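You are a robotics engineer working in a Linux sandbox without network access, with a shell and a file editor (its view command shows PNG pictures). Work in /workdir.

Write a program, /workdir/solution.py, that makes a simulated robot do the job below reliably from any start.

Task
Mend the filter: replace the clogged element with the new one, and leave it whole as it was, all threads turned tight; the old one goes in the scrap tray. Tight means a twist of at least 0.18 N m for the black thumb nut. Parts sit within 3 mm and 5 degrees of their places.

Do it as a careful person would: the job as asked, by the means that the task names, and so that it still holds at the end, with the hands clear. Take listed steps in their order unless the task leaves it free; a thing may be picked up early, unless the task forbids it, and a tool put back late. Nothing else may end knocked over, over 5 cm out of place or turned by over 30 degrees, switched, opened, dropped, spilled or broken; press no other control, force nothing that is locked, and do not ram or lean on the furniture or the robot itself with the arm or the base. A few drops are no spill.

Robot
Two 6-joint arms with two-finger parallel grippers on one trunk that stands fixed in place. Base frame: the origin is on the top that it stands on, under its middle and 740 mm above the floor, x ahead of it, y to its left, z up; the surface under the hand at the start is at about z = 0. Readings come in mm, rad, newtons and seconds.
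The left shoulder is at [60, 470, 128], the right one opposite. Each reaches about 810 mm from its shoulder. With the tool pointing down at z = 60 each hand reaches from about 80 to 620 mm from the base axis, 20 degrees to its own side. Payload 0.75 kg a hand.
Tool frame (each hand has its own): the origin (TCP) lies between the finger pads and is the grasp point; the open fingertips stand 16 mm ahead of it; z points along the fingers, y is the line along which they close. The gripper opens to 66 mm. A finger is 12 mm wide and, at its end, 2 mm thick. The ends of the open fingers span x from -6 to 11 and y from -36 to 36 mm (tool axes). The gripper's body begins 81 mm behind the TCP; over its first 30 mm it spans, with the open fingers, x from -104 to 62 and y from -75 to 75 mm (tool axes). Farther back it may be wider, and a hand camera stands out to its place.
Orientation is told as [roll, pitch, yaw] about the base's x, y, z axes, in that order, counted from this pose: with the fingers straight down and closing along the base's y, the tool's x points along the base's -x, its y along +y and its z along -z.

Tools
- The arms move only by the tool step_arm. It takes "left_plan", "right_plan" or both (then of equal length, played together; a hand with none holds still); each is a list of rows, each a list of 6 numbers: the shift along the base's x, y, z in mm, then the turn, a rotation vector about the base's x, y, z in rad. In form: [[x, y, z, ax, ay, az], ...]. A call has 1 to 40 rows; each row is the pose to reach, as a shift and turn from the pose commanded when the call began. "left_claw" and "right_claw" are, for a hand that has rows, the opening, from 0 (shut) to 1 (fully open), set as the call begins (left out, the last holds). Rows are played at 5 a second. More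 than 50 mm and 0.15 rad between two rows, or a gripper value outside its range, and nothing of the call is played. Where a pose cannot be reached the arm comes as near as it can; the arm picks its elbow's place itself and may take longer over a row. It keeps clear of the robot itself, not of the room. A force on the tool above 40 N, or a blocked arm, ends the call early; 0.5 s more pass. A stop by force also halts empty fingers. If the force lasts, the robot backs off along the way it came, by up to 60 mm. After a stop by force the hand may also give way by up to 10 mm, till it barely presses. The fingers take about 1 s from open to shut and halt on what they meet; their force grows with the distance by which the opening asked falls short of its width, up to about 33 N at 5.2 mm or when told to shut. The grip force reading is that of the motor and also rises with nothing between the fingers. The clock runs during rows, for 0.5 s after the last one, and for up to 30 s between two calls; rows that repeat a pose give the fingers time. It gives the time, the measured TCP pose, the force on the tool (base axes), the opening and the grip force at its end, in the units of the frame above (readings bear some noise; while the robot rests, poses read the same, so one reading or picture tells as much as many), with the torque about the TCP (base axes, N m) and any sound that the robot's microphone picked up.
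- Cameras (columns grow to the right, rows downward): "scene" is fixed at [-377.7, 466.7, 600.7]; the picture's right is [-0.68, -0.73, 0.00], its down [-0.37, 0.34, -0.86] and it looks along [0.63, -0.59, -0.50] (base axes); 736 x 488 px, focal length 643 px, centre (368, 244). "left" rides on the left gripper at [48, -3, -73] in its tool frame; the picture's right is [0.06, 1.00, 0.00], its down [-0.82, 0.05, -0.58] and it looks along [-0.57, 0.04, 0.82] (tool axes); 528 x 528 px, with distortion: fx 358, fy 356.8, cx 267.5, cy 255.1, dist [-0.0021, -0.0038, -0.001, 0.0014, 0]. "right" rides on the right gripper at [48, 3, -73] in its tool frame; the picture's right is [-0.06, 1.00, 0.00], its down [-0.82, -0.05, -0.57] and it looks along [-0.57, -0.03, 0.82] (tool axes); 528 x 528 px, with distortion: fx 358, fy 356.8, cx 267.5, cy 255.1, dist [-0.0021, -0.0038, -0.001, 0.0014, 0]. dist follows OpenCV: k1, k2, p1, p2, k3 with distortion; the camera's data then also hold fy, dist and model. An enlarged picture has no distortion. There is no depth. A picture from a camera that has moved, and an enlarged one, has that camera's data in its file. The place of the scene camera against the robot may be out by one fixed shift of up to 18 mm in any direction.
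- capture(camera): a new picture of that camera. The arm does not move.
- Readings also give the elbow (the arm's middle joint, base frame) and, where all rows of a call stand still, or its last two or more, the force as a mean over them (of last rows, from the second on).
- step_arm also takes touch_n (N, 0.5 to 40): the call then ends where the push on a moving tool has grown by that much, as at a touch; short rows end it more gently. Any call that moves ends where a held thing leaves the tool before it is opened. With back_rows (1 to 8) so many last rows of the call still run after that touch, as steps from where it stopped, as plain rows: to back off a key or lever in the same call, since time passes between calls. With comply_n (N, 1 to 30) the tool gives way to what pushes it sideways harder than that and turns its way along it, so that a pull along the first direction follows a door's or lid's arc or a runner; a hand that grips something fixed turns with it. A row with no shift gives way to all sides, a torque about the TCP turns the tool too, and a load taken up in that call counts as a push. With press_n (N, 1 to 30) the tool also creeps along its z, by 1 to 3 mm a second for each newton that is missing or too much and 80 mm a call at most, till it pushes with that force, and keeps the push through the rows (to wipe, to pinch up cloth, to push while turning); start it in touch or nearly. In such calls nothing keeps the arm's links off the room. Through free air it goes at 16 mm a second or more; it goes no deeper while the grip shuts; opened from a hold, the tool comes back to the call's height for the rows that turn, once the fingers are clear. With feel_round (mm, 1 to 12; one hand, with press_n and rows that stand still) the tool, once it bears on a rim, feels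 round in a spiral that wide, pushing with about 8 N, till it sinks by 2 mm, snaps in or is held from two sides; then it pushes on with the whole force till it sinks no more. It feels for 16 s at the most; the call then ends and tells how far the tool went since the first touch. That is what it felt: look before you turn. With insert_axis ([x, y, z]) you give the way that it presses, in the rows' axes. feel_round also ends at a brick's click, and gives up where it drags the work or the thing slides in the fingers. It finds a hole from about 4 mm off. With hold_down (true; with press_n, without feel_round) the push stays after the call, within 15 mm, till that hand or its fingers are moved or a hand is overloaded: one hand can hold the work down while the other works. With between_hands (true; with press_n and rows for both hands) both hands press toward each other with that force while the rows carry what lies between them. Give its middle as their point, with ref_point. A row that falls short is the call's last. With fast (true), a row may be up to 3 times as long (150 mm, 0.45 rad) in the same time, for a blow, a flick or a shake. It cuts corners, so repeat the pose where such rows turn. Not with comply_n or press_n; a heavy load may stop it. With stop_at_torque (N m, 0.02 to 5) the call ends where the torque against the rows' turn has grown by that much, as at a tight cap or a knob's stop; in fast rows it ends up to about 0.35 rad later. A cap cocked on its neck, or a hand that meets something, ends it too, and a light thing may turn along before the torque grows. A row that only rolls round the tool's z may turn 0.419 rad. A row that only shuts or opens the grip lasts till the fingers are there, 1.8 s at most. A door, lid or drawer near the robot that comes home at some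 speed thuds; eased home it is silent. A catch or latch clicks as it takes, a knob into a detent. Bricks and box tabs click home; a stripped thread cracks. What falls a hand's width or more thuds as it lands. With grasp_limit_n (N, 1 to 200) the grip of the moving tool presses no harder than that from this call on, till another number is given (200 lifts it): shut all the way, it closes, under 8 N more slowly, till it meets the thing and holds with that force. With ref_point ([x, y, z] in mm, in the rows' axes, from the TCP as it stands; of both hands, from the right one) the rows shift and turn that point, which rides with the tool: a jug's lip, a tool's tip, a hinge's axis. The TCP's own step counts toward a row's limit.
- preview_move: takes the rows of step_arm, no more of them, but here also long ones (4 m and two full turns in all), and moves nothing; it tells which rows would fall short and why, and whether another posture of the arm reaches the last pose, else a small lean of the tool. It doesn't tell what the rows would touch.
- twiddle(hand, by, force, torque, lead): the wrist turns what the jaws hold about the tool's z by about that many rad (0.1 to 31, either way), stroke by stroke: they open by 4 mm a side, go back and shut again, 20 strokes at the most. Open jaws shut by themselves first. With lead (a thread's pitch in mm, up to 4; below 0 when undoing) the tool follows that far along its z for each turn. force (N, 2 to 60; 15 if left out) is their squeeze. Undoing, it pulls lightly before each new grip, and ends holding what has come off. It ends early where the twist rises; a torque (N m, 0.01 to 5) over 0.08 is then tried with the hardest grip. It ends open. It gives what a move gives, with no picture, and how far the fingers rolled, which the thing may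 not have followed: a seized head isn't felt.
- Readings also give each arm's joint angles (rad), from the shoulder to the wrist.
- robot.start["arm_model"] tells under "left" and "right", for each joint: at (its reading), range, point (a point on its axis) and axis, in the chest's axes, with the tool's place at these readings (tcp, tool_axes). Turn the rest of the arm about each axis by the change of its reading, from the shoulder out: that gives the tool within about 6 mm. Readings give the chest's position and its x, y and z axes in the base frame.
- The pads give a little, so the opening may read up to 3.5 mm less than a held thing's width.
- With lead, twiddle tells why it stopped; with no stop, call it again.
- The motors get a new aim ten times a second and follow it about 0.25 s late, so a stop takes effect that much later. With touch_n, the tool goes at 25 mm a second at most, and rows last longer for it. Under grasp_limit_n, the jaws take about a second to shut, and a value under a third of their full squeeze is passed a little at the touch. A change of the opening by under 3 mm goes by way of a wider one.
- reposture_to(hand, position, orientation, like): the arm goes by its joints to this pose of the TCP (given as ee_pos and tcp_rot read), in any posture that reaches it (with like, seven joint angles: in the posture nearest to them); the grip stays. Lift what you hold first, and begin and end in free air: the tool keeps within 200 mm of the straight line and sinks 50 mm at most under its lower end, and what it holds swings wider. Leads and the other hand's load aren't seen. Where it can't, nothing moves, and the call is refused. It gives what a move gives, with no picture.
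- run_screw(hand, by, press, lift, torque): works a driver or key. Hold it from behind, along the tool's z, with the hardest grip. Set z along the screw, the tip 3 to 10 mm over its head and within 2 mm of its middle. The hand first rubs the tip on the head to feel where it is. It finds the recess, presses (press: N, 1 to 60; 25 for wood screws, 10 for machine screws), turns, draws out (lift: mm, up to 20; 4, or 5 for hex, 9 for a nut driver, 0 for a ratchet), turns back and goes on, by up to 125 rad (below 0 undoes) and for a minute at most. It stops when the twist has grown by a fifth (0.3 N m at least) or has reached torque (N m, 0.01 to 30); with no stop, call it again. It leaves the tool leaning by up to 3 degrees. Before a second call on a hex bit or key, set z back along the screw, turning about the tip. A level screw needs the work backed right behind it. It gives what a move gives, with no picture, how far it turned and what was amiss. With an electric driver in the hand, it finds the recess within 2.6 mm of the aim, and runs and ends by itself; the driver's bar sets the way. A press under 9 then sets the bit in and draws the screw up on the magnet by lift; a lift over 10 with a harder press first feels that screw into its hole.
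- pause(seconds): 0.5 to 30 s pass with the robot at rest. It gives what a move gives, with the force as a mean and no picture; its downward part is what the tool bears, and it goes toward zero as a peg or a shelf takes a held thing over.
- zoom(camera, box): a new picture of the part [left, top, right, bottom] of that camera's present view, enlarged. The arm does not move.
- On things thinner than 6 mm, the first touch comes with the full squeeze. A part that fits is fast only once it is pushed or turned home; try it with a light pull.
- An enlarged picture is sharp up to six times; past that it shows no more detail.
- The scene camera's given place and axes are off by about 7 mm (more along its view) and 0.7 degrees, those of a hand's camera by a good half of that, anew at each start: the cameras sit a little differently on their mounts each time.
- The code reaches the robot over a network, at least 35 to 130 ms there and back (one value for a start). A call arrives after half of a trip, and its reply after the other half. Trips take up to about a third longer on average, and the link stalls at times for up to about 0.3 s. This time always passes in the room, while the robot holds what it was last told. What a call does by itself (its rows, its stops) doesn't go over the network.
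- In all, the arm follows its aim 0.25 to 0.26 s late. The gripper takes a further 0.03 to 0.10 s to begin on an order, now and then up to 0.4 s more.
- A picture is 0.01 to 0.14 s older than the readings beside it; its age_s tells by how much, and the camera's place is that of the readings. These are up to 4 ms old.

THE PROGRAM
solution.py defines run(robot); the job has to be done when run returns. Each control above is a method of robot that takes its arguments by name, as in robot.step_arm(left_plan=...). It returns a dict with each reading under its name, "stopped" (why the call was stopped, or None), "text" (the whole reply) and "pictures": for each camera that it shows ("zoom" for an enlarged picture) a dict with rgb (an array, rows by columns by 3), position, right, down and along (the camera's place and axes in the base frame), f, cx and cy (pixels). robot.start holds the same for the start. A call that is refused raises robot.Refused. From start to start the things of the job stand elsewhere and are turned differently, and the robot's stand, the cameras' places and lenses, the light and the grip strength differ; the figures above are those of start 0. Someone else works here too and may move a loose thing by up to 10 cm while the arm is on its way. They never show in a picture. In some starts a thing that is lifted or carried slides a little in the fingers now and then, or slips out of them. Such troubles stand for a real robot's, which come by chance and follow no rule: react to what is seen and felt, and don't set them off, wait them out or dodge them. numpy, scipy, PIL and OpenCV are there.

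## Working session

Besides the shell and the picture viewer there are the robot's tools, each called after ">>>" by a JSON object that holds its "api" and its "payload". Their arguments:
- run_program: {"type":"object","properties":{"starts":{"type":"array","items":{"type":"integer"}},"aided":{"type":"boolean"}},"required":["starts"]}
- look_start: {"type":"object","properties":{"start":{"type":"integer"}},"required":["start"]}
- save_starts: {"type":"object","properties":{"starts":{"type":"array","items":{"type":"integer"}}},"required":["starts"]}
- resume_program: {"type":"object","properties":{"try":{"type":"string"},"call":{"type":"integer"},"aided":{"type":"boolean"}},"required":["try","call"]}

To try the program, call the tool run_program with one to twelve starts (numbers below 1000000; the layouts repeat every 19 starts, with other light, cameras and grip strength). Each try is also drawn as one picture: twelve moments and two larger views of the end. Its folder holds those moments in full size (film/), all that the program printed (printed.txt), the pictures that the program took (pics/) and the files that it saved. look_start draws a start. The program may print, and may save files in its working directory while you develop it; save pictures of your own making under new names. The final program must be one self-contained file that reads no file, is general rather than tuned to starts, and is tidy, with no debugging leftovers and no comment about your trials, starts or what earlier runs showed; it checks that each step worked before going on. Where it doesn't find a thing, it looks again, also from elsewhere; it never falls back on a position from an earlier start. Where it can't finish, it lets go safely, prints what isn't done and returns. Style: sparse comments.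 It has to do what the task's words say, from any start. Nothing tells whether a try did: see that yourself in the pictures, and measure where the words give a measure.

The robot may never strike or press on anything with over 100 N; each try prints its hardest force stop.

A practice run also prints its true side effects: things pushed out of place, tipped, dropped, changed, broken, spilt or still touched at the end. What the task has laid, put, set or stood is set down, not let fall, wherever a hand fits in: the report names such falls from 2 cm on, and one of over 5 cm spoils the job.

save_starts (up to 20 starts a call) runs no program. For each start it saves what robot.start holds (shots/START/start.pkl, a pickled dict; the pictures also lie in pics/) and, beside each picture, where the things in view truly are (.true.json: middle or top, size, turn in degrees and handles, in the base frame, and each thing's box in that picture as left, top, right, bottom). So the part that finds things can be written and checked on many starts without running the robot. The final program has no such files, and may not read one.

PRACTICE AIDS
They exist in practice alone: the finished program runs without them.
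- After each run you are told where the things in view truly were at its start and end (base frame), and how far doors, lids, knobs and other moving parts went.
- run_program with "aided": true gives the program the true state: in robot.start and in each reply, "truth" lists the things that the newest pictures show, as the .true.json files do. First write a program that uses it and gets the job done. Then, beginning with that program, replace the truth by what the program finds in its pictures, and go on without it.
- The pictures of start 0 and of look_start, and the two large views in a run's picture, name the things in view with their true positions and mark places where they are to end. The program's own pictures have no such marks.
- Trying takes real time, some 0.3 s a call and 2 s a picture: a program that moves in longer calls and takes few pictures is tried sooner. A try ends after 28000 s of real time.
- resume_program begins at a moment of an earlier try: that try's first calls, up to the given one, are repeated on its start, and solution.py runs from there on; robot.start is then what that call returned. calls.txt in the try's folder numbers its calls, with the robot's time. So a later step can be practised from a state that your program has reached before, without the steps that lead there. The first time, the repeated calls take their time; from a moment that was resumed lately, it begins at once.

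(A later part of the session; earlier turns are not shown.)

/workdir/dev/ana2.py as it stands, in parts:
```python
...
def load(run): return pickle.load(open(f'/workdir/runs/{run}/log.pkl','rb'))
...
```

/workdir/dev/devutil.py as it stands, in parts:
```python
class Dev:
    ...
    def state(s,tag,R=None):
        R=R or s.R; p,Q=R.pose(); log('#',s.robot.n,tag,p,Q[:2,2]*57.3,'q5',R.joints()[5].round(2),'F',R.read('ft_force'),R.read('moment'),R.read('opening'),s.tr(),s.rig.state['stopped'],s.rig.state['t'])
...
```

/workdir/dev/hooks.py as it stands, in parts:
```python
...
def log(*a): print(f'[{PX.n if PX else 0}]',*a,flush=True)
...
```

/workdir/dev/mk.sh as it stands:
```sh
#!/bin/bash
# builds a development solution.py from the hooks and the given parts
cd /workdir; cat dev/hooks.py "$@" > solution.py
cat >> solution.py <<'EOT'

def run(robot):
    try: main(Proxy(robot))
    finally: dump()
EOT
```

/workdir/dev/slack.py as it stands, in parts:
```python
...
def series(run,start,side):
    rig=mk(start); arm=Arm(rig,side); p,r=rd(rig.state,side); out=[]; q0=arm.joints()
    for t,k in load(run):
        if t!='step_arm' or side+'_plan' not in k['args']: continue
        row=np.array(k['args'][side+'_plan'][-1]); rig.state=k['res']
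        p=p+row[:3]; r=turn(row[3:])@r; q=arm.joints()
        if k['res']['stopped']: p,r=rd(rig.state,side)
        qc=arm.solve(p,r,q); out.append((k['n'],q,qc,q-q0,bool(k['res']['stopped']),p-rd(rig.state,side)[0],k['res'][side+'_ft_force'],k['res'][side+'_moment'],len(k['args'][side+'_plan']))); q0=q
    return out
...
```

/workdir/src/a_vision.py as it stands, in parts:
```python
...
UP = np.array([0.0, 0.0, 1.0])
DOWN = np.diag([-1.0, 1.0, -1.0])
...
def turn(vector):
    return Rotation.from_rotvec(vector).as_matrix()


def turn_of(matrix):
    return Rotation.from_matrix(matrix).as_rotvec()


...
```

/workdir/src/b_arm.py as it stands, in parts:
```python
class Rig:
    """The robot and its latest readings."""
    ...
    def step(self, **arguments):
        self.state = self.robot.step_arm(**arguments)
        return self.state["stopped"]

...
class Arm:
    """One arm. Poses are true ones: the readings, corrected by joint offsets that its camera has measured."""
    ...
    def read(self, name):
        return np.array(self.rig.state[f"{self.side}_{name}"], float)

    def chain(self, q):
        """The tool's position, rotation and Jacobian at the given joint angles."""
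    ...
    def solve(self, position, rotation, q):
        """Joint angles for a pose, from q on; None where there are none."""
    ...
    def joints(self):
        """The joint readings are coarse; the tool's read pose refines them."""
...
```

```bash
cd /workdir && sed -i 's/p,r=rd(rig.state,side); out=\[\]/p,r=rd(rig.state,side); r=DOWN; out=[]/' dev/slack.py && python dev/slack.py 012_start0 0 right 52; python - <<'E'
import pickle
for i in range(19):
    s=pickle.load(open(f'/workdir/shots/{i}/start.pkl','rb')); print(i,s['right_ee_pos'],s['right_tcp_rot'],s['left_ee_pos'],s['left_tcp_rot'],s['chest position'])
E
```

```text
  3 11 slack    -2.5   -14.7    23.0     2.9   -17.2     4.1 | dq  -332.8  -478.2   477.3     3.2   -22.6  -330.0 | dp    -1.8    -1.1    -3.4 
  5 19 slack     4.0   -15.1    23.8    -1.0   -24.9     5.6 | dq   636.6   883.2 -1051.2    -3.2   193.7   641.8 | dp    -1.3     1.3     0.5 
  7  5 slack     1.7   -25.2    10.1     1.5   -21.5     6.6 | dq    65.1   -59.4   337.6    -2.5  -284.3    60.0 | dp    -0.8     0.9     8.9 
  9  5 slack    -3.6   -12.4    21.2    -3.0   -23.3     6.5 | dq   -30.1    80.7  -391.6   -60.3   325.0   -38.9 | dp     2.5    -0.0     0.0 
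 11  7 slack     2.0   -36.9    34.1     1.9   -28.7    11.2 | dq   229.7  -155.9   245.6   -14.2   -87.8   232.1 | dp    -1.6    -3.4     6.4 
 13 10 slack     2.2   -19.5    25.1     3.9   -25.3     7.6 | dq   128.7  -581.3   700.1     5.3  -131.5   132.8 | dp    -1.3    -1.6    -2.0 
 15  8 slack    -3.0     2.6     1.9     4.6   -21.4     1.3 | dq  -448.9    80.6   -52.0    14.2   -13.4  -447.9 | dp     1.9     3.9    -1.5 
 17  9 slack    -2.0   -15.0    22.7     1.2   -14.0     5.1 | dq  -511.2  -161.7   127.7     5.6    11.7  -512.0 | dp    -2.3    -1.9    -2.8 
 19 21 slack     0.0    -0.5    -4.4     2.4   -10.1     8.4 | dq   679.1   787.5  -630.6   -17.9  -118.6   630.0 | dp     0.3     2.8     1.4 
 21  3 slack    -4.8   -19.8    22.9     5.5   -26.6     2.1 | dq     0.0    -1.7    70.6     2.2   -86.7     2.0 | dp     1.1    -0.5     2.6 
 22  5 slack    -3.8     0.8    12.1     1.3   -20.8    -2.6 | dq    -4.0    11.4    90.5     7.0   -91.5    -0.0 | dp     1.8     0.6    -4.0 
 23  4 slack   -24.2     3.6     7.8    -5.5     3.5    42.3 | dq    26.1     2.9    -4.4    -7.1   -13.5  1351.0 | dp    11.5    -6.3    -3.9 
 24  2 slack   -18.3   -20.5    15.5    -1.2   -13.9     3.2 | dq   -32.5    -1.2     1.2    -1.7    27.4    10.1 | dp     8.2    -3.9     5.2 
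 25  2 slack   -11.8   -19.0     4.9     5.1   -15.5    -0.9 | dq    -0.7    -7.7    12.7    -3.3   -11.0   -21.0 | dp     4.9     0.2     7.5 
 26  2 slack    -3.8   -19.1    -2.7     6.1   -17.6    -3.5 | dq    -1.8    -0.0    -0.2     5.1    -2.2    -8.1 | dp     1.7     3.6     9.8 
 27  2 slack    -1.2   -19.4    -6.6     5.7   -17.1    -1.7 | dq     4.8     0.4    -3.8     2.7    -3.1    -7.0 | dp     0.7     4.7    11.2 
 28  2 slack    -0.7   -18.7     0.2     5.2   -16.6    -2.2 | dq     2.8    -0.6   -11.9     0.5     1.5     0.0 | dp     0.2     3.2     8.9 
 29  2 slack    -3.0   -19.0     9.7     6.1   -18.6    -2.7 | dq     3.2     0.1    -0.5    -1.3    -0.5     0.0 | dp     0.6     1.1     6.2 
 30  2 slack    -5.4   -18.0    11.2     6.9   -18.3    -3.0 | dq    -0.0    -1.0     4.5    -0.0    -1.0    -0.1 | dp     1.4     0.4     5.3 
 31  2 slack    -5.5   -17.9    11.0     1.2   -14.0    -3.0 | dq     0.1    -0.1     0.2     0.0     0.2     0.0 | dp     2.3    -0.6     5.4 
 32  2 slack    -3.6   -17.9    10.8     3.3   -18.7    -1.1 | dq    -1.9    -0.0     0.1    -6.0     7.0    -1.9 | dp     1.3     0.7     5.3 
 33  3 slack    -2.5   -17.6    10.5     4.8   -19.4     0.9 | dq    -1.1    -0.3     0.3    -1.4     0.7    -2.0 | dp     0.5     1.1     5.2 
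 34 13 slack    -4.7   -22.0    22.0     1.5   -25.2    -4.3 | dq    10.6    10.3   -19.9   -17.1    16.7 -5186.9 | dp     1.8    -0.8     4.0 
 35  3 slack    -2.6   -21.7    20.6     1.6   -24.9     5.7 | dq    -2.0    -0.3     1.4    -0.1    -0.3   -10.0 | dp     0.9    -0.3     4.2 
 36 14 slack    -2.9   -20.9    18.1     3.9   -27.5     6.5 | dq    -5.5     6.0    -9.1    11.8    15.9  5255.0 | dp     0.9     0.9     4.5 
 37  2 slack    -5.1   -25.2    12.2     7.8   -21.0    -0.4 | dq    -2.3    -5.1    23.8     8.8   -31.9     2.9 | dp     1.2     0.9     8.4 
 38  2 slack    -4.7   -31.0    17.0    11.4   -27.0    -4.8 | dq    -0.1    -2.4     3.9     0.1    -0.3    -0.0 | dp     0.3     1.1     9.6 
 39  2 slack    -4.1   -28.8    12.3     4.4   -25.1    -1.2 | dq    -0.2    -8.5     4.7    10.7    -6.6    -8.0 | dp     1.5     1.5    10.2 
 40  2 slack    -4.5   -28.2    10.8     1.9   -20.6    -1.3 | dq     0.3    -0.6     1.6    -1.6   -10.2     0.1 | dp     2.1     0.7    10.5 
 41  2 slack    -4.0   -24.9     5.2    -1.4   -14.8    -1.3 | dq    -0.5    -3.4     5.5    -0.3    -2.5    -0.0 | dp     2.4     0.7    10.4 
 42  3 slack    -3.0   -24.0     4.2     5.3   -13.5    -1.3 | dq    -0.9    -0.9     1.0    -6.7    -1.2    -0.0 | dp     0.8     1.3    10.2 
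 43 13 slack    -3.4   -27.3    14.5     1.3   -23.6    -2.6 | dq    10.0    10.2   -20.2   -19.4    22.8 -5189.1 | dp     1.5     0.6     8.8 
 44  3 slack    -3.3   -26.0    12.9     0.2   -21.8     1.2 | dq    -0.1    -1.3     1.6     1.2    -1.8    -3.8 | dp     1.7     0.6     8.7 
 45 14 slack    -3.0   -29.0    12.6     1.8   -19.6    12.8 | dq   -10.4    14.7   -19.9    23.1    20.9  5181.8 | dp     1.2     0.4    10.1 
 46  2 slack    -1.5   -33.2    21.1     0.2   -26.3     7.1 | dq     0.1    -8.7     7.2    -0.1    -9.1     7.0 | dp     0.6    -0.2     9.7 
 47  2 slack    -1.4   -26.9    12.3     2.4   -18.7     5.2 | dq    -0.1    -6.3     8.8     2.0    -1.6     2.0 | dp     0.3     0.4     9.3 
 48  2 slack    -1.4   -26.2    10.2     3.0   -19.0     5.1 | dq     0.0    -0.7     2.2     0.1    -5.5     0.0 | dp     0.4     1.1     9.5 
 49  3 slack     0.1   -26.0     9.3     3.3   -14.0     5.1 | dq    -1.5    -0.2     0.9    -0.2    -5.0     0.1 | dp    -0.6     0.6     9.7 
 50 13 slack    -0.3   -28.4    18.6     3.5   -23.2    -5.0 | dq     8.9     9.9   -20.4   -20.7    23.1 -5180.3 | dp    -0.5     0.2     8.1 
 51  3 slack     0.0   -26.4    10.6     1.7   -20.4     1.8 | dq    -0.4    -2.0     8.0     1.8    -2.8    -6.8 | dp    -0.0     1.3     9.5 
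 52 14 slack    -3.3   -27.7     9.4     4.9   -17.4     7.2 | dq    -4.9    13.1   -18.7    16.9    19.7  5186.9 | dp     0.9     0.8    10.4 
 53  2 slack    -3.5   -31.4    17.3     6.2   -24.9     6.8 | dq    -0.0   -12.4    13.7    -2.8   -19.0     0.1 | dp     0.6     0.4     9.8 
 54  3 slack    -1.6   -26.7    10.1     8.0   -18.0     1.8 | dq    -1.9    -4.7     7.3    -1.8    -7.0     5.1 | dp    -0.5     1.1     9.7 
 55 13 slack    -2.2   -25.0    13.2     2.5   -19.1    -7.8 | dq    11.5     4.3   -11.4   -20.9    11.9 -5178.0 | dp     0.7     0.3     8.1 
 56  3 slack    -1.3   -23.7     8.8     0.8   -18.2     1.1 | dq    -0.9    -1.3     4.4     1.7    -0.9    -8.9 | dp     0.8     1.2     8.7 
 57 13 slack    -2.9   -28.2    16.1     3.3   -24.8    10.6 | dq    -6.4    15.3   -25.7    17.2    27.4  5177.9 | dp     1.0     0.6     8.7 
 58  2 slack    -4.7   -34.6    18.6     7.4   -24.1     2.6 | dq    -3.2    -9.8    25.5     1.5   -33.5     4.1 | dp     0.7    -0.1    11.0 
 59  2 slack    -3.1   -30.4    17.6     6.6   -22.4     2.7 | dq     0.8   -15.4    12.8     3.3   -13.5    -4.9 | dp     0.2     0.0     9.3 
 60  3 slack    -0.1   -29.7    17.0     4.5   -20.5     2.9 | dq    -3.0    -0.7     0.6     2.1    -1.9    -0.2 | dp    -0.9     0.0     9.1 
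 61 13 slack    -1.3   -29.1    21.3     5.8   -23.3    -1.5 | dq    13.6     8.3   -17.0   -31.1    19.1 -5181.9 | dp    -0.7    -0.5     7.6 
 62  3 slack    -0.8   -27.1    19.2    -0.9   -26.3     2.4 | dq    -0.5    -2.0     2.0     6.7     3.1    -3.9 | dp     0.6     0.3     7.3 
 63 14 slack    -3.4   -28.0    14.6     3.0   -21.3    11.3 | dq    -6.8    11.8   -14.1    19.1    16.1  5185.8 | dp     1.1     0.2     9.0 
0 [300.6, -185.6, 284.7] [-0.013, 0.009, 0.003] [268.1, 105.6, 284.0] [0.012, 0.009, -0.005] [-0.1, 0.1, 128.0]
1 [312.1, -165.7, 284.5] [-0.01, 0.009, 0.002] [271.5, 97.6, 283.9] [0.012, 0.007, -0.005] [0.0, -0.2, 127.9]
2 [282.8, -59.2, 283.6] [-0.014, 0.007, 0.003] [309.4, 170.8, 284.7] [0.01, 0.009, -0.003] [-0.0, 0.0, 128.0]
3 [302.0, -326.8, 285.7] [-0.005, 0.011, 0.002] [397.0, 469.3, 279.2] [0.002, 0.012, -0.002] [-0.0, -0.0, 127.8]
4 [272.5, -94.4, 283.7] [-0.014, 0.009, 0.005] [316.4, 156.1, 284.8] [0.01, 0.01, -0.005] [0.1, 0.2, 128.2]
5 [392.5, -435.5, 285.3] [0.0, 0.012, 0.0] [397.0, 469.6, 279.4] [0.0, 0.012, -0.002] [0.1, 0.1, 127.9]
6 [316.5, -156.0, 284.1] [-0.012, 0.01, 0.006] [269.1, 104.2, 284.4] [0.012, 0.007, -0.005] [-0.0, 0.0, 127.8]
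7 [369.4, -330.6, 285.1] [-0.007, 0.012, 0.0] [284.7, 46.1, 283.4] [0.016, 0.007, -0.007] [-0.1, -0.1, 128.0]
8 [325.4, -137.8, 284.1] [-0.01, 0.009, 0.006] [267.4, 108.5, 284.0] [0.013, 0.005, -0.005] [-0.1, 0.1, 128.3]
9 [283.4, -211.3, 284.7] [-0.011, 0.009, 0.004] [277.0, 79.3, 283.4] [0.016, 0.009, -0.007] [0.1, -0.0, 127.9]
10 [300.6, -185.0, 284.9] [-0.011, 0.009, 0.003] [278.4, 75.7, 283.6] [0.014, 0.007, -0.005] [-0.1, -0.0, 128.1]
11 [329.7, -350.5, 285.2] [-0.007, 0.011, 0.0] [396.7, 471.0, 279.8] [0.0, 0.014, 0.0] [0.0, -0.1, 128.0]
12 [269.9, -103.6, 312.2] [-0.012, 0.007, 0.005] [321.5, 145.6, 284.3] [0.012, 0.009, -0.007] [-0.0, 0.0, 128.1]
13 [275.5, -222.3, 335.3] [-0.007, 0.007, 0.002] [285.5, 41.9, 283.4] [0.016, 0.007, -0.005] [-0.1, -0.0, 128.0]
14 [312.0, -164.7, 284.3] [-0.012, 0.011, 0.002] [321.5, 146.4, 284.4] [0.012, 0.009, -0.004] [-0.0, -0.0, 128.1]
15 [315.1, -158.6, 283.8] [-0.014, 0.009, 0.004] [273.6, 90.5, 284.4] [0.012, 0.007, -0.005] [-0.0, -0.1, 128.0]
16 [312.7, -162.7, 284.3] [-0.012, 0.012, 0.004] [278.8, 73.6, 283.4] [0.016, 0.009, -0.007] [0.1, -0.1, 128.0]
17 [313.4, -162.6, 283.7] [-0.012, 0.011, 0.003] [271.7, 97.2, 284.0] [0.014, 0.009, -0.005] [0.1, -0.2, 127.9]
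18 [311.9, -165.8, 284.4] [-0.012, 0.011, 0.002] [273.6, 93.2, 283.6] [0.014, 0.007, -0.003] [0.1, 0.0, 127.9]
```

```bash
cd /workdir && cat > dev/e6.py <<'E'
def main(robot):
    np.set_printoptions(precision=1)
    rig=Rig(robot); arm=Arm(rig,'right'); S={}
    def rep(p,rpy=[0,0,0]):
        rig.state=robot.reposture_to(hand='right',position=list(map(float,p)),orientation=rpy,like=list(rig.state['right_joint angles']))
        S['p']=np.array(p,float); S['r']=Rotation.from_euler('xyz',rpy).as_matrix()@DOWN; show('rep')
    def show(t):
        q=arm.joints(); qc=arm.solve(S['p'],S['r'],q)
        log(t,'aim',S['p'],'meas-aim',arm.read('ee_pos')-S['p'],'slack',(qc-q)*1e3,'q',q*1e3,'F',arm.read('ft_force'),rig.state['t'])
    def mv(d,n=5,**k):
        p0=arm.read('ee_pos')
        st=rig.step(right_plan=[[*(np.array(d)*(i+1)/n),0,0,0] for i in range(n)],**k)
        if st: S['p']=S['p']+UP*(arm.read('ee_pos')-p0)[2]
        else: S['p']=S['p']+d
        show(f'mv {d}')
    def roll(a):
        n=int(np.ceil(abs(a)/0.4)); z=S['r'][:,2]
        rig.step(right_plan=[[0,0,0,*turn_of(turn(z*a*(i+1)/n))] for i in range(n)]); S['r']=turn(z*a)@S['r']; show(f'roll {a}')
    rep([300,-190,290]); rep([220,-120,280]); mv([0,0,-30]); mv([0,0,30])
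    roll(1.35); roll(-2.5); roll(-2.5); roll(5); roll(-1.35)
    mv([-60,-40,0]); mv([0,0,-220],12); mv([0,0,30]); mv([0,0,-30])
    mv([0,0,-60],20,touch_n=8); rig.step(right_plan=[[0]*6]*2); show('still')
    mv([0,0,90-S['p'][2]]); mv([0,0,-30])
    mv([0,0,-60],20,touch_n=16); rig.step(right_plan=[[0]*6]*2); show('still')
    mv([0,0,90-S['p'][2]]); mv([0,0,-30])
    rep([160,-160,90]); mv([0,0,-30])
    for d in ([0,0,2],[0,0,2],[0,0,2],[0,0,2],[0,0,2],[0,0,2],[0,0,2],[0,0,-2],[0,0,-2],[0,0,-2],[0,0,-2],[0,0,-2],[0,0,-2],[0,0,-2]): mv(d,2)
E
dev/mk.sh src/a_vision.py src/b_arm.py src/c_job.py dev/e6.py
```

```text
(no output)
```

>>> {"api": "run_program", "payload": {"starts": [0], "aided": true}}

```text
start 0: the program ran to its end; ended at 55 s after 37 calls; force stops 0; side effects: none; picture: runs/014_start0/film.png
truly, at the start (base frame, mm): element middle [258.0, -204.0, 28.0], turned 82.0 degrees; clear filter bowl middle [205.0, -10.0, 80.0], turned -90.0 degrees; black thumb nut middle [205.0, -10.0, 126.0], turned -90.0 degrees; clogged element middle [205.0, -10.0, 79.0], turned -90.0 degrees; scrap tray top [161.0, 153.0, 4.0], turned -62.0 degrees; filter leaflet middle [457.0, -102.0, 133.0], turned -79.0 degrees; scrap tray middle [161.0, 153.0, 18.0], turned -62.0 degrees
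truly, at the end (base frame, mm): element middle [258.0, -204.0, 28.0], turned 82.0 degrees; clear filter bowl middle [205.0, -10.0, 80.0], turned -90.0 degrees; black thumb nut middle [205.0, -10.0, 126.0], turned -90.0 degrees; clogged element middle [205.0, -10.0, 79.0], turned -90.0 degrees; scrap tray top [161.0, 153.0, 4.0], turned -62.0 degrees; scrap tray middle [161.0, 153.0, 18.0], turned -62.0 degrees; filter leaflet middle [457.0, -102.0, 133.0], turned -79.0 degrees
im [ 160. -160.   62.] meas-aim [ 0.   0.3 -3.8] slack [  0.1 -12.9   1.5  -0.8   3.2  -2.9] q [1258.2   60.8 2096.1    1.8  993.1 1259.8] F [-0.4  0.1 -0.6] 42.2
[25] mv [0, 0, 2] aim [ 160. -160.   64.] meas-aim [-0.4 -0.8 -5.6] slack [  0.  -16.1  -1.8  -0.8   4.6  -2.9] q [1258.3   60.3 2096.3    1.8  998.6 1259.8] F [ 0.4  1.2 -2. ] 43.2
[26] mv [0, 0, 2] aim [ 160. -160.   66.] meas-aim [-0.9 -2.  -7.7] slack [ -0.1 -20.1  -4.8  -1.1   4.6  -3. ] q [1258.4   60.6 2096.2    2.1 1005.3 1259.9] F [ 1.3  2.  -1.9] 44.2
[27] mv [0, 0, 2] aim [ 160. -160.   68.] meas-aim [-1.2 -3.4 -9.3] slack [  0.3 -22.3  -8.3  -1.1   4.5  -3. ] q [1258.    59.1 2096.6    2.  1012.3 1260. ] F [ 1.4  4.5 -3.2] 45.2
[28] mv [0, 0, 2] aim [ 160. -160.   70.] meas-aim [ -1.5  -4.4 -10.2] slack [  0.3 -22.7 -11.3  -1.    4.5  -3. ] q [1258.    56.  2096.3    1.9 1019.2 1260. ] F [ 0.3  0.6 -3.8] 46.1
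[29] mv [0, 0, 2] aim [ 160. -160.   72.] meas-aim [ -1.9  -5.3 -10.8] slack [  0.  -23.  -13.1  -1.    2.5  -2.9] q [1258.2   52.7 2094.8    2.  1028.  1259.9] F [-0.1  0.2 -5.6] 47.1
[30] mv [0, 0, 2] aim [ 160. -160.   74.] meas-aim [ -2.   -5.7 -11. ] slack [  0.1 -22.4 -15.1  -1.    3.9  -2.9] q [1258.2   48.6 2093.5    1.9 1033.4 1259.9] F [-0.2 -0.3 -4.3] 48.0
[31] mv [0, 0, -2] aim [ 160. -160.   72.] meas-aim [-1.6 -5.  -8.2] slack [  0.5 -17.9  -9.4  -1.   -4.3  -3. ] q [1257.8   47.6 2091.1    1.9 1034.8 1260. ] F [ 0.   1.5 -3.5] 49.0
[32] mv [0, 0, -2] aim [ 160. -160.   70.] meas-aim [-1.4 -3.8 -6. ] slack [  0.  -13.7  -6.3  -0.9  -4.7  -3. ] q [1258.2   47.  2091.3    1.9 1028.3 1259.9] F [1.1 2.9 0.2] 50.0
[33] mv [0, 0, -2] aim [ 160. -160.   68.] meas-aim [-0.9 -2.4 -3.9] slack [ 0.2 -9.9 -2.9 -1.  -4.5 -3. ] q [1258.1   46.8 2091.1    2.  1021.3 1260. ] F [1.2 3.2 0.8] 50.9
[34] mv [0, 0, -2] aim [ 160. -160.   66.] meas-aim [-0.6 -1.4 -2.1] slack [ 0.2 -6.7  0.3 -1.  -5.9 -3. ] q [1258.1   47.1 2091.1    2.  1015.9 1260. ] F [1.3 3.2 2. ] 51.9
[35] mv [0, 0, -2] aim [ 160. -160.   64.] meas-aim [-0.5 -1.  -0.6] slack [ 0.1 -4.5  3.1 -1.  -9.4 -3.1] q [1258.2   48.7 2091.4    2.  1012.5 1260. ] F [0.  0.4 2.4] 52.8
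[36] mv [0, 0, -2] aim [ 160. -160.   62.] meas-aim [-0.3 -0.5  0.1] slack [ 0.1 -3.   4.1 -0.9 -9.  -3. ] q [1258.2   50.9 2093.5    1.9 1005.3 1259.9] F [0.9 1.3 4.1] 53.8
[37] mv [0, 0, -2] aim [ 160. -160.   60.] meas-aim [-0.2 -1.2 -0.5] slack [ 0.7 -2.4  1.1 -0.6 -7.4 -2.9] q [1257.6   54.1 2099.7    1.6  996.8 1259.9] F [-0.2  1.   3.5] 54.7
```

```bash
cd /workdir && cut -c1-230 runs/014_start0/printed.txt
```

```text
[1] rep aim [ 300. -190.  290.] meas-aim [ 0.6  3.3 -7.7] slack [ -5.  -19.5  -1.7   0.8   0.2  -0.9] q [ 866.8   75.  1297.    -0.1 1791.1  862. ] F [4.7 6.4 5.1] 0.8
[2] rep aim [ 220. -120.  280.] meas-aim [-1.  -2.9 -6.4] slack [ -0.2  -0.2 -21.4   2.3  -0.2   7.9] q [1141.8  105.8 1286.3   -1.5 1771.6 1133.1] F [-3.9 -7.8 -3.9] 1.9
[3] mv [0, 0, -30] aim [ 220. -120.  250.] meas-aim [ 0.9  1.2 -6.9] slack [  0.5 -22.    5.2   0.7 -10.3   3. ] q [1141.1  111.7 1381.6    0.1 1675.8 1137.9] F [2.9 6.5 4. ] 3.4
[4] mv [0, 0, 30] aim [ 220. -120.  280.] meas-aim [-0.4 -1.2 -7.7] slack [  0.1  -6.  -18.4   0.6   2.8   3. ] q [1141.5  111.7 1283.4    0.2 1768.6 1138. ] F [-3.4 -6.3 -5.4] 5.0
[5] roll 1.35 aim [ 220. -120.  280.] meas-aim [-0.2 -0.4 -5.9] slack [ 0.6 -8.4 -9.  -1.3 -2.3  6.9] q [1141.   113.8 1274.2    1.9 1772.7 2484.1] F [-2.5 -5.7 -4.6] 6.3
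[6] roll -2.5 aim [ 220. -120.  280.] meas-aim [ 0.1 -0.4 -5.8] slack [ 0.7 -7.6 -9.7  0.  -0.3 -9. ] q [1141.1  113.4 1274.5    0.  1772.1   -0.1] F [-2.3 -3.  -1.2] 8.3
[7] roll -2.5 aim [ 220. -120.  280.] meas-aim [-0.3 -0.2 -5.8] slack [-1.3 -8.2 -8.9  1.5 -1.4 -8.2] q [ 1143.1   113.6  1274.2    -1.9  1771.8 -2500.9] F [ 0.3 -0.1 -0.1] 10.2
[8] roll 5 aim [ 220. -120.  280.] meas-aim [-0.6  0.  -5.7] slack [-1.6 -9.2 -7.4  0.5 -2.4  7.1] q [1143.3  114.6 1272.6    0.1 1772.8 2483.8] F [-1.8 -3.7 -3.1] 13.4
[9] roll -1.35 aim [ 220. -120.  280.] meas-aim [-0.1 -0.1 -5.7] slack [ 0.5 -9.  -7.7 -1.3 -1.3 -7. ] q [1141.1  114.6 1272.6    2.1 1772.7 1148. ] F [0.4 0.  0.1] 14.8
[10] mv [-60, -40, 0] aim [ 160. -160.  280.] meas-aim [ 1.5  2.2 -6.4] slack [  3.1 -22.    2.5  -1.3  -5.5   0.6] q [1255.2  -77.5 1509.5    2.1 1734.9 1257. ] F [2.9 7.4 5.3] 16.3
[11] mv [0, 0, -220] aim [ 160. -160.   60.] meas-aim [ 0.3 -0.5  0.5] slack [ 1.6 -0.6  2.9 -0.8 -7.3 -1. ] q [1256.6   52.3 2097.8    1.8  996.7 1258. ] F [0.5 0.9 2.9] 19.3
[12] mv [0, 0, 30] aim [ 160. -160.   90.] meas-aim [ -1.3  -4.8 -10.5] slack [  1.4 -20.9 -14.5  -1.2   4.6  -1.1] q [1256.9   20.6 2064.8    2.1 1087.3 1258.1] F [-1.1 -0.4 -5.6] 20.8
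[13] mv [0, 0, -30] aim [ 160. -160.   60.] meas-aim [ 0.5  0.2 -0.8] slack [ 1.6 -5.4  3.7 -0.8 -3.2 -1. ] q [1256.7   57.2 2097.1    1.8  992.7 1258. ] F [0.1 1.9 3.3] 22.4
[14] >> step_arm {'touch_n': 8} -> stopped in row 17 (right hand): the force on the tool changed by as much as was asked; the commanded pose now lies on the row's line, as far along as the tool got ["stopped in row 17 (right hand)
[14] mv [0, 0, -60] aim [ 160.  -160.    16.6] meas-aim [ 0.3 -1.1 -0.8] slack [ 3.  -2.2 -0.7 -2.2 -2.  -0.3] q [1255.3  146.4 2157.1    3.3  843.2 1257. ] F [0.2 1.2 2.2] 26.4
[15] still aim [ 160.  -160.    16.6] meas-aim [ 0.3 -1.2 -0.8] slack [ 2.  -2.2 -0.8 -0.5 -2.2 -3.2] q [1256.3  146.4 2157.2    1.6  843.4 1259.9] F [ 0.3  1.5 -0.3] 27.3
[16] mv [0, 0, np.float64(73.4)] aim [ 160. -160.   90.] meas-aim [-1.9 -4.6 -8.2] slack [ -1.7 -17.3 -10.2   0.9  -4.   -5.1] q [1260.    16.9 2060.5    0.1 1095.9 1262.1] F [-0.5  0.  -4.9] 28.9
[17] mv [0, 0, -30] aim [ 160. -160.   60.] meas-aim [-0.5  0.2  2.3] slack [ -2.    0.3   8.5   0.9 -15.4  -5.1] q [1260.3   51.4 2092.3    0.1 1004.9 1262.1] F [0.7 1.4 2.7] 30.4
[18] >> step_arm {'touch_n': 16} -> stopped in row 19 (right hand): the force on the tool changed by as much as was asked; the commanded pose now lies on the row's line, as far along as the tool got ["stopped in row 19 (right hand
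[18] mv [0, 0, -60] aim [ 160.  -160.    13.5] meas-aim [-0.5 -1.1  2.3] slack [ -0.4   5.3   2.1   0.5 -12.7  -1.4] q [1258.7  146.2 2157.5    0.6  843.5 1258.2] F [-0.7 -3.6  0.6] 34.7
[19] still aim [ 160.  -160.    13.5] meas-aim [-0.7 -1.   2.3] slack [ -0.4   5.3   2.2  -1.2 -12.7  -1.3] q [1258.6  146.2 2157.5    2.3  843.4 1258. ] F [-1.3 -4.2 -0.3] 35.7
[20] mv [0, 0, np.float64(76.5)] aim [ 160. -160.   90.] meas-aim [-1.3 -2.  -5. ] slack [ -1.1 -17.    1.7  -1.7 -11.   -0.9] q [1259.4   16.6 2048.6    2.7 1102.9 1257.9] F [ 0.1  0.  -5.5] 37.2
[21] mv [0, 0, -30] aim [ 160. -160.   60.] meas-aim [0.2 1.8 5.9] slack [ -0.4   6.4  15.2  -1.1 -21.1  -2.9] q [1258.7   45.3 2085.5    2.1 1010.6 1259.9] F [-0.2  0.8  3.6] 38.8
[22] rep aim [ 160. -160.   90.] meas-aim [ -1.8  -4.6 -10.8] slack [ -0.2 -23.1 -12.9  -1.1   2.7  -2.8] q [1258.5   22.7 2063.2    2.  1089.2 1259.8] F [ 0.  -0.6 -5.2] 39.7
[23] mv [0, 0, -30] aim [ 160. -160.   60.] meas-aim [ 0.   0.5 -1.1] slack [ 0.  -7.8  6.  -0.9 -5.7 -2.9] q [1258.3   59.6 2094.7    1.9  995.2 1259.8] F [1.2 0.4 2.8] 41.2
[24] mv [0, 0, 2] aim [ 160. -160.   62.] meas-aim [ 0.   0.3 -3.8] slack [  0.1 -12.9   1.5  -0.8   3.2  -2.9] q [1258.2   60.8 2096.1    1.8  993.1 1259.8] F [-0.4  0.1 -0.6] 42.2
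[25] mv [0, 0, 2] aim [ 160. -160.   64.] meas-aim [-0.4 -0.8 -5.6] slack [  0.  -16.1  -1.8  -0.8   4.6  -2.9] q [1258.3   60.3 2096.3    1.8  998.6 1259.8] F [ 0.4  1.2 -2. ] 43.2
[26] mv [0, 0, 2] aim [ 160. -160.   66.] meas-aim [-0.9 -2.  -7.7] slack [ -0.1 -20.1  -4.8  -1.1   4.6  -3. ] q [1258.4   60.6 2096.2    2.1 1005.3 1259.9] F [ 1.3  2.  -1.9] 44.2
[27] mv [0, 0, 2] aim [ 160. -160.   68.] meas-aim [-1.2 -3.4 -9.3] slack [  0.3 -22.3  -8.3  -1.1   4.5  -3. ] q [1258.    59.1 2096.6    2.  1012.3 1260. ] F [ 1.4  4.5 -3.2] 45.2
[28] mv [0, 0, 2] aim [ 160. -160.   70.] meas-aim [ -1.5  -4.4 -10.2] slack [  0.3 -22.7 -11.3  -1.    4.5  -3. ] q [1258.    56.  2096.3    1.9 1019.2 1260. ] F [ 0.3  0.6 -3.8] 46.1
[29] mv [0, 0, 2] aim [ 160. -160.   72.] meas-aim [ -1.9  -5.3 -10.8] slack [  0.  -23.  -13.1  -1.    2.5  -2.9] q [1258.2   52.7 2094.8    2.  1028.  1259.9] F [-0.1  0.2 -5.6] 47.1
[30] mv [0, 0, 2] aim [ 160. -160.   74.] meas-aim [ -2.   -5.7 -11. ] slack [  0.1 -22.4 -15.1  -1.    3.9  -2.9] q [1258.2   48.6 2093.5    1.9 1033.4 1259.9] F [-0.2 -0.3 -4.3] 48.0
[31] mv [0, 0, -2] aim [ 160. -160.   72.] meas-aim [-1.6 -5.  -8.2] slack [  0.5 -17.9  -9.4  -1.   -4.3  -3. ] q [1257.8   47.6 2091.1    1.9 1034.8 1260. ] F [ 0.   1.5 -3.5] 49.0
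[32] mv [0, 0, -2] aim [ 160. -160.   70.] meas-aim [-1.4 -3.8 -6. ] slack [  0.  -13.7  -6.3  -0.9  -4.7  -3. ] q [1258.2   47.  2091.3    1.9 1028.3 1259.9] F [1.1 2.9 0.2] 50.0
[33] mv [0, 0, -2] aim [ 160. -160.   68.] meas-aim [-0.9 -2.4 -3.9] slack [ 0.2 -9.9 -2.9 -1.  -4.5 -3. ] q [1258.1   46.8 2091.1    2.  1021.3 1260. ] F [1.2 3.2 0.8] 50.9
[34] mv [0, 0, -2] aim [ 160. -160.   66.] meas-aim [-0.6 -1.4 -2.1] slack [ 0.2 -6.7  0.3 -1.  -5.9 -3. ] q [1258.1   47.1 2091.1    2.  1015.9 1260. ] F [1.3 3.2 2. ] 51.9
[35] mv [0, 0, -2] aim [ 160. -160.   64.] meas-aim [-0.5 -1.  -0.6] slack [ 0.1 -4.5  3.1 -1.  -9.4 -3.1] q [1258.2   48.7 2091.4    2.  1012.5 1260. ] F [0.  0.4 2.4] 52.8
[36] mv [0, 0, -2] aim [ 160. -160.   62.] meas-aim [-0.3 -0.5  0.1] slack [ 0.1 -3.   4.1 -0.9 -9.  -3. ] q [1258.2   50.9 2093.5    1.9 1005.3 1259.9] F [0.9 1.3 4.1] 53.8
[37] mv [0, 0, -2] aim [ 160. -160.   60.] meas-aim [-0.2 -1.2 -0.5] slack [ 0.7 -2.4  1.1 -0.6 -7.4 -2.9] q [1257.6   54.1 2099.7    1.6  996.8 1259.9] F [-0.2  1.   3.5] 54.7
```

```bash
cd /workdir && cat > dev/e7.py <<'E'
def main(robot):
    np.set_printoptions(precision=1)
    rig=Rig(robot)
    for side,sg in(('right',-1),('left',1)):
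        arm=Arm(rig,side)
        for place in ([200,sg*60,200],[200,sg*220,160]):
            rig.state=robot.reposture_to(hand=side,position=[place[0],place[1],280.],orientation=[0,0,0],like=list(rig.state[side+'_joint angles']))
            rig.state=robot.reposture_to(hand=side,position=list(map(float,place)),orientation=[0,0,0],like=list(rig.state[side+'_joint angles']))
            aim=arm.solve(np.array(place,float),DOWN,arm.joints()); out=[]
            for s,n in((-1,4),(1,4),(-1,4),(1,2),(-1,2)):
                d=s*np.array([.02,.04,.04,.02,.03,.02])*(1 if n==4 else .75); p0,r0,_=arm.chain(aim); rows=[]
                for t in np.linspace(0,1,n+1)[1:]:
                    p,r,_=arm.chain(aim+d*t); rows.append([*(p-p0),*turn_of(r@r0.T)])
                rig.step(**{side+'_plan':rows}); aim=aim+d; out.append((aim-arm.joints())*1e3)
            o=np.array(out); print(side,place,'band',(o[1]-o[2])/2,(o[3]-o[4])/2,'sag',(o[1]+o[2])/2)
        rig.state=robot.reposture_to(hand=side,position=[260.,sg*350.,285.],orientation=[0,0,0],like=list(rig.state[side+'_joint angles']))
E
sed -i 's/^    for side,sg in((.right.,-1),(.left.,1)):/    rig.state=robot.reposture_to(hand="left",position=[260.,350.,285.],orientation=[0,0,0],like=list(rig.state["left_joint angles"]))\n&/' dev/e7.py
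dev/mk.sh src/a_vision.py src/b_arm.py src/c_job.py dev/e7.py
```

```text
(no output)
```

>>> {"api": "run_program", "payload": {"starts": [0,21,43,66,87,109], "aided": true}}

```text
start 0: the program ran to its end; ended at 39 s after 31 calls; force stops 0; side effects: none; picture: runs/015_start0/film.png
truly, at the start (base frame, mm): element middle [258.0, -204.0, 28.0], turned 82.0 degrees; clear filter bowl middle [205.0, -10.0, 80.0], turned -90.0 degrees; black thumb nut middle [205.0, -10.0, 126.0], turned -90.0 degrees; clogged element middle [205.0, -10.0, 79.0], turned -90.0 degrees; scrap tray top [161.0, 153.0, 4.0], turned -62.0 degrees; filter leaflet middle [457.0, -102.0, 133.0], turned -79.0 degrees; scrap tray middle [161.0, 153.0, 18.0], turned -62.0 degrees
truly, at the end (base frame, mm): element middle [258.0, -204.0, 28.0], turned 82.0 degrees; clear filter bowl middle [205.0, -10.0, 80.0], turned -90.0 degrees; black thumb nut middle [205.0, -10.0, 126.0], turned -90.0 degrees; clogged element middle [205.0, -10.0, 79.0], turned -90.0 degrees; scrap tray top [161.0, 153.0, 4.0], turned -62.0 degrees; scrap tray middle [161.0, 153.0, 18.0], turned -62.0 degrees; filter leaflet middle [457.0, -102.0, 133.0], turned -79.0 degrees
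right [200, -60, 200] band [ 1.8 13.4  6.9  4.1  2.3  2. ] [ 3.7 15.1  2.3  1.3  5.5  4. ] sag [  1.1 -16.5  -7.1   1.9  -0.4  -0.4]
right [200, -220, 160] band [1.3 7.  8.8 3.4 3.4 3.1] [2.3 7.4 8.9 5.4 3.8 3. ] sag [  0.8  -6.9 -10.9  -0.3   1.7   1.7]
left [200, 60, 200] band [ 2.3 13.1  9.3  2.1  3.2  3.1] [ 3.5 14.2  6.9  0.7  3.4  3.9] sag [  0.4 -17.1  -9.2   1.8   1.5   0.7]
left [200, 220, 160] band [-0.6  7.7 11.   4.4  3.2 -4. ] [ 3.6  7.8  9.5 -0.5  5.1  4.9] sag [ -0.8 -11.2  -6.5  -0.9  -2.2  -2.9]

start 21: the program ran to its end; ended at 38 s after 31 calls; force stops 0; side effects: none; picture: runs/015_start21/film.png
truly, at the start (base frame, mm): element middle [302.0, 32.0, 28.0], turned 51.0 degrees; clear filter bowl middle [255.0, -60.0, 80.0], turned -90.0 degrees; black thumb nut middle [255.0, -60.0, 126.0], turned -90.0 degrees; clogged element middle [255.0, -60.0, 79.0], turned -90.0 degrees; scrap tray top [254.0, 190.0, 4.0], turned -75.0 degrees; scrap tray middle [254.0, 190.0, 18.0], turned -75.0 degrees; filter leaflet middle [565.0, -43.0, 133.0], turned -71.0 degrees; small yellow-capped cup middle [461.0, 510.0, 79.0], turned 169.0 degrees
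truly, at the end (base frame, mm): element middle [302.0, 32.0, 28.0], turned 51.0 degrees; clear filter bowl middle [255.0, -60.0, 80.0], turned -90.0 degrees; black thumb nut middle [255.0, -60.0, 126.0], turned -90.0 degrees; clogged element middle [255.0, -60.0, 79.0], turned -90.0 degrees; scrap tray top [254.0, 190.0, 4.0], turned -75.0 degrees; scrap tray middle [254.0, 190.0, 18.0], turned -75.0 degrees; small yellow-capped cup middle [461.0, 510.0, 79.0], turned 169.0 degrees
right [200, -60, 200] band [ 3.1 14.1  6.   2.1  4.7  3.1] [ 3.  14.9  4.   2.4  6.9  4. ] sag [  0.7 -15.7  -9.2  -1.6   1.7   1.5]
right [200, -220, 160] band [3.6 8.1 7.8 2.7 4.  1.5] [ 4.1  9.3  7.1 -0.4  4.7  6.5] sag [ 1.8 -8.5 -9.6 -2.1  0.8  3.3]
left [200, 60, 200] band [ 4.1 13.3  5.7  2.5  5.1  3. ] [ 1.3 14.1  4.9  3.9  6.5  1. ] sag [  0.  -15.2 -10.4   0.2   1.3   1.6]
left [200, 220, 160] band [3.  9.3 6.5 3.  6.6 2.1] [2.7 9.1 6.  3.3 4.8 3. ] sag [-0.1 -7.6 -8.9  1.4 -0.4  0.9]

start 43: the program ran to its end; ended at 40 s after 31 calls; force stops 0; side effects: none; picture: runs/015_start43/film.png
truly, at the start (base frame, mm): element middle [150.0, -251.0, 28.0], turned -115.0 degrees; clear filter bowl middle [155.0, -110.0, 80.0], turned -90.0 degrees; black thumb nut middle [155.0, -110.0, 126.0], turned -90.0 degrees; clogged element middle [155.0, -110.0, 79.0], turned -90.0 degrees; scrap tray top [295.0, 54.0, 4.0], turned -119.0 degrees; small yellow-capped cup middle [361.0, 460.0, 79.0], turned 169.0 degrees; medium yellow-capped cup middle [333.0, 525.0, 84.0], turned 95.0 degrees; large blue-capped cup middle [357.0, 590.0, 88.0], turned -50.0 degrees; large yellow-capped cup middle [329.0, 660.0, 88.0], turned -53.0 degrees; filter leaflet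 middle [469.0, -272.0, 133.0], turned -89.0 degrees
truly, at the end (base frame, mm): element middle [150.0, -251.0, 28.0], turned -115.0 degrees; clear filter bowl middle [155.0, -110.0, 80.0], turned -90.0 degrees; black thumb nut middle [155.0, -110.0, 126.0], turned -90.0 degrees; clogged element middle [155.0, -110.0, 79.0], turned -90.0 degrees; scrap tray top [295.0, 54.0, 4.0], turned -119.0 degrees; small yellow-capped cup middle [361.0, 460.0, 79.0], turned 169.0 degrees; medium yellow-capped cup middle [333.0, 525.0, 84.0], turned 95.0 degrees; filter leaflet middle [469.0, -272.0, 133.0], turned -89.0 degrees; large blue-capped cup middle [357.0, 590.0, 88.0], turned -50.0 degrees; large yellow-capped cup middle [329.0, 660.0, 88.0], turned -53.0 degrees; scrap tray middle [295.0, 54.0, 18.0], turned -119.0 degrees
right [200, -60, 200] band [ 3.2 14.1  6.6  3.1  4.2  2.5] [ 2.8 10.7  9.   2.5  2.6  2. ] sag [  1.2 -19.9  -2.   -0.3  -4.    1.1]
right [200, -220, 160] band [-0.5  9.4  5.3  2.9  5.7 -3.1] [6.  8.3 8.4 0.8 2.6 3.9] sag [ 0.8 -9.8 -7.  -2.3 -1.9  0.9]
left [200, 60, 200] band [ 0.9 12.   9.2  3.9  1.1  2.5] [ 1.9 14.9  5.3  2.1  6.7  1.6] sag [ -0.4 -15.6  -9.9  -1.2  -0.5   0.9]
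left [200, 220, 160] band [ 3.1 11.8  4.9  3.2  5.   3.2] [0.4 9.5 6.3 3.  4.7 1.6] sag [ -3.8 -10.2  -6.6   3.2  -2.   -3.2]

start 66: the program ran to its end; ended at 39 s after 31 calls; force stops 0; side effects: none; picture: runs/015_start66/film.png
truly, at the start (base frame, mm): element middle [252.0, -15.0, 28.0], turned 169.0 degrees; clear filter bowl middle [205.0, -110.0, 80.0], turned -90.0 degrees; black thumb nut middle [205.0, -110.0, 126.0], turned -90.0 degrees; clogged element middle [205.0, -110.0, 79.0], turned -90.0 degrees; scrap tray top [190.0, 107.0, 4.0], turned -83.0 degrees; filter leaflet middle [447.0, -78.0, 133.0], turned -82.0 degrees; scrap tray middle [190.0, 107.0, 18.0], turned -83.0 degrees
truly, at the end (base frame, mm): element middle [252.0, -15.0, 28.0], turned 169.0 degrees; clear filter bowl middle [205.0, -110.0, 80.0], turned -90.0 degrees; black thumb nut middle [205.0, -110.0, 126.0], turned -90.0 degrees; clogged element middle [205.0, -110.0, 79.0], turned -90.0 degrees; scrap tray top [190.0, 107.0, 4.0], turned -83.0 degrees; scrap tray middle [190.0, 107.0, 18.0], turned -83.0 degrees; filter leaflet middle [447.0, -78.0, 133.0], turned -82.0 degrees
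right [200, -60, 200] band [ 3.1 14.9  7.1  3.   4.6  2.9] [ 2.2 12.   7.6  2.1  5.3  3.5] sag [ -0.7 -18.   -6.    0.8  -3.6   1.9]
right [200, -220, 160] band [ 0.4  8.1  7.8  4.3  6.3 -2.5] [2.  8.2 8.4 1.1 5.3 4. ] sag [ 1.9 -7.2 -9.8 -3.5  1.3  3.5]
left [200, 60, 200] band [ 3.7 11.7  7.1  2.9  1.3  3. ] [ 3.4 14.1  6.9  1.2  4.6  4. ] sag [ -1.1 -17.1  -9.2   0.9  -0.8  -1.7]
left [200, 220, 160] band [4.4 8.5 8.4 2.5 2.5 2. ] [ 0.5  9.5  8.5  4.   3.7 -0.5] sag [ 0.9 -9.2 -8.4 -2.1  1.6  2.7]

start 87: the program ran to its end; ended at 39 s after 31 calls; force stops 0; side effects: none; picture: runs/015_start87/film.png
truly, at the start (base frame, mm): element middle [190.0, -194.0, 28.0], turned -127.0 degrees; clear filter bowl middle [255.0, -110.0, 80.0], turned -90.0 degrees; black thumb nut middle [255.0, -110.0, 126.0], turned -90.0 degrees; clogged element middle [255.0, -110.0, 79.0], turned -90.0 degrees; scrap tray top [290.0, 87.0, 4.0], turned -69.0 degrees; medium yellow-capped cup middle [433.0, 525.0, 84.0], turned 95.0 degrees; small yellow-capped cup middle [461.0, 460.0, 79.0], turned 169.0 degrees; large blue-capped cup middle [457.0, 590.0, 88.0], turned -50.0 degrees; filter leaflet middle [585.0, -146.0, 133.0], turned -106.0 degrees
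truly, at the end (base frame, mm): element middle [190.0, -194.0, 28.0], turned -127.0 degrees; clear filter bowl middle [255.0, -110.0, 80.0], turned -90.0 degrees; black thumb nut middle [255.0, -110.0, 126.0], turned -90.0 degrees; clogged element middle [255.0, -110.0, 79.0], turned -90.0 degrees; scrap tray top [290.0, 87.0, 4.0], turned -69.0 degrees; small yellow-capped cup middle [461.0, 460.0, 79.0], turned 169.0 degrees; medium yellow-capped cup middle [433.0, 525.0, 84.0], turned 95.0 degrees; large blue-capped cup middle [457.0, 590.0, 88.0], turned -50.0 degrees; scrap tray middle [290.0, 87.0, 18.0], turned -69.0 degrees; filter leaflet middle [585.0, -146.0, 133.0], turned -106.0 degrees
right [200, -60, 200] band [-0.  12.3  9.2  3.5  3.9 -2. ] [ 1.5 15.   3.6  3.3  7.9  0.6] sag [ -1.6 -17.5  -5.6   0.2  -2.   -1.3]
right [200, -220, 160] band [ 1.6 10.5  5.2  3.2  7.1 -2.4] [2.5 7.8 9.9 1.4 3.2 2.5] sag [ -0.6 -12.   -6.6   0.8  -1.7  -1.5]
left [200, 60, 200] band [ 3.1 14.1  5.3  1.1  3.7  3.6] [ 6.7 11.   8.  -1.6  3.7  5. ] sag [  1.3 -21.1  -2.4  -2.2  -3.1   1.3]
left [200, 220, 160] band [3.5 8.3 8.7 2.8 1.  4. ] [3.5 8.7 6.5 2.3 3.5 3.1] sag [ -0.2  -7.5 -11.    0.6   0.5  -0.7]

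start 109: the program ran to its end; ended at 41 s after 31 calls; force stops 0; side effects: none; picture: runs/015_start109/film.png
truly, at the start (base frame, mm): element middle [176.0, -206.0, 28.0], turned 66.0 degrees; clear filter bowl middle [155.0, -10.0, 80.0], turned -90.0 degrees; black thumb nut middle [155.0, -10.0, 126.0], turned -90.0 degrees; clogged element middle [155.0, -10.0, 79.0], turned -90.0 degrees; scrap tray top [100.0, 205.0, 4.0], turned -106.0 degrees; filter leaflet middle [448.0, -87.0, 133.0], turned -71.0 degrees; scrap tray middle [100.0, 205.0, 18.0], turned -106.0 degrees
truly, at the end (base frame, mm): element middle [176.0, -206.0, 28.0], turned 66.0 degrees; clear filter bowl middle [155.0, -10.0, 80.0], turned -90.0 degrees; black thumb nut middle [155.0, -10.0, 126.0], turned -90.0 degrees; clogged element middle [155.0, -10.0, 79.0], turned -90.0 degrees; scrap tray top [100.0, 205.0, 4.0], turned -106.0 degrees; scrap tray middle [100.0, 205.0, 18.0], turned -106.0 degrees; filter leaflet middle [448.0, -87.0, 133.0], turned -71.0 degrees
right [200, -60, 200] band [ 1.  13.5  3.1  4.5  4.7 -0.6] [ 4.6 15.3  3.9  0.2  6.   4. ] sag [ -0.1 -15.7 -12.6  -0.7   1.7  -1.8]
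right [200, -220, 160] band [3.3 9.  6.2 4.5 3.8 1.4] [4.3 8.  7.7 2.2 2.9 5. ] sag [ 3.2 -9.7 -6.4 -0.8 -1.5  3.5]
left [200, 60, 200] band [ 3.2 13.6  6.2  2.   2.9  2. ] [ 4.9 11.9  5.4 -0.5  4.9  4.1] sag [ -0.8 -19.2  -4.   -1.4  -4.2  -0.5]
left [200, 220, 160] band [1.  7.6 6.8 3.  2.1 1. ] [ 4.9 10.8  4.6 -0.4  5.8  6.1] sag [ 1.2 -9.5 -7.1 -0.1 -3.9 -0.1]
```

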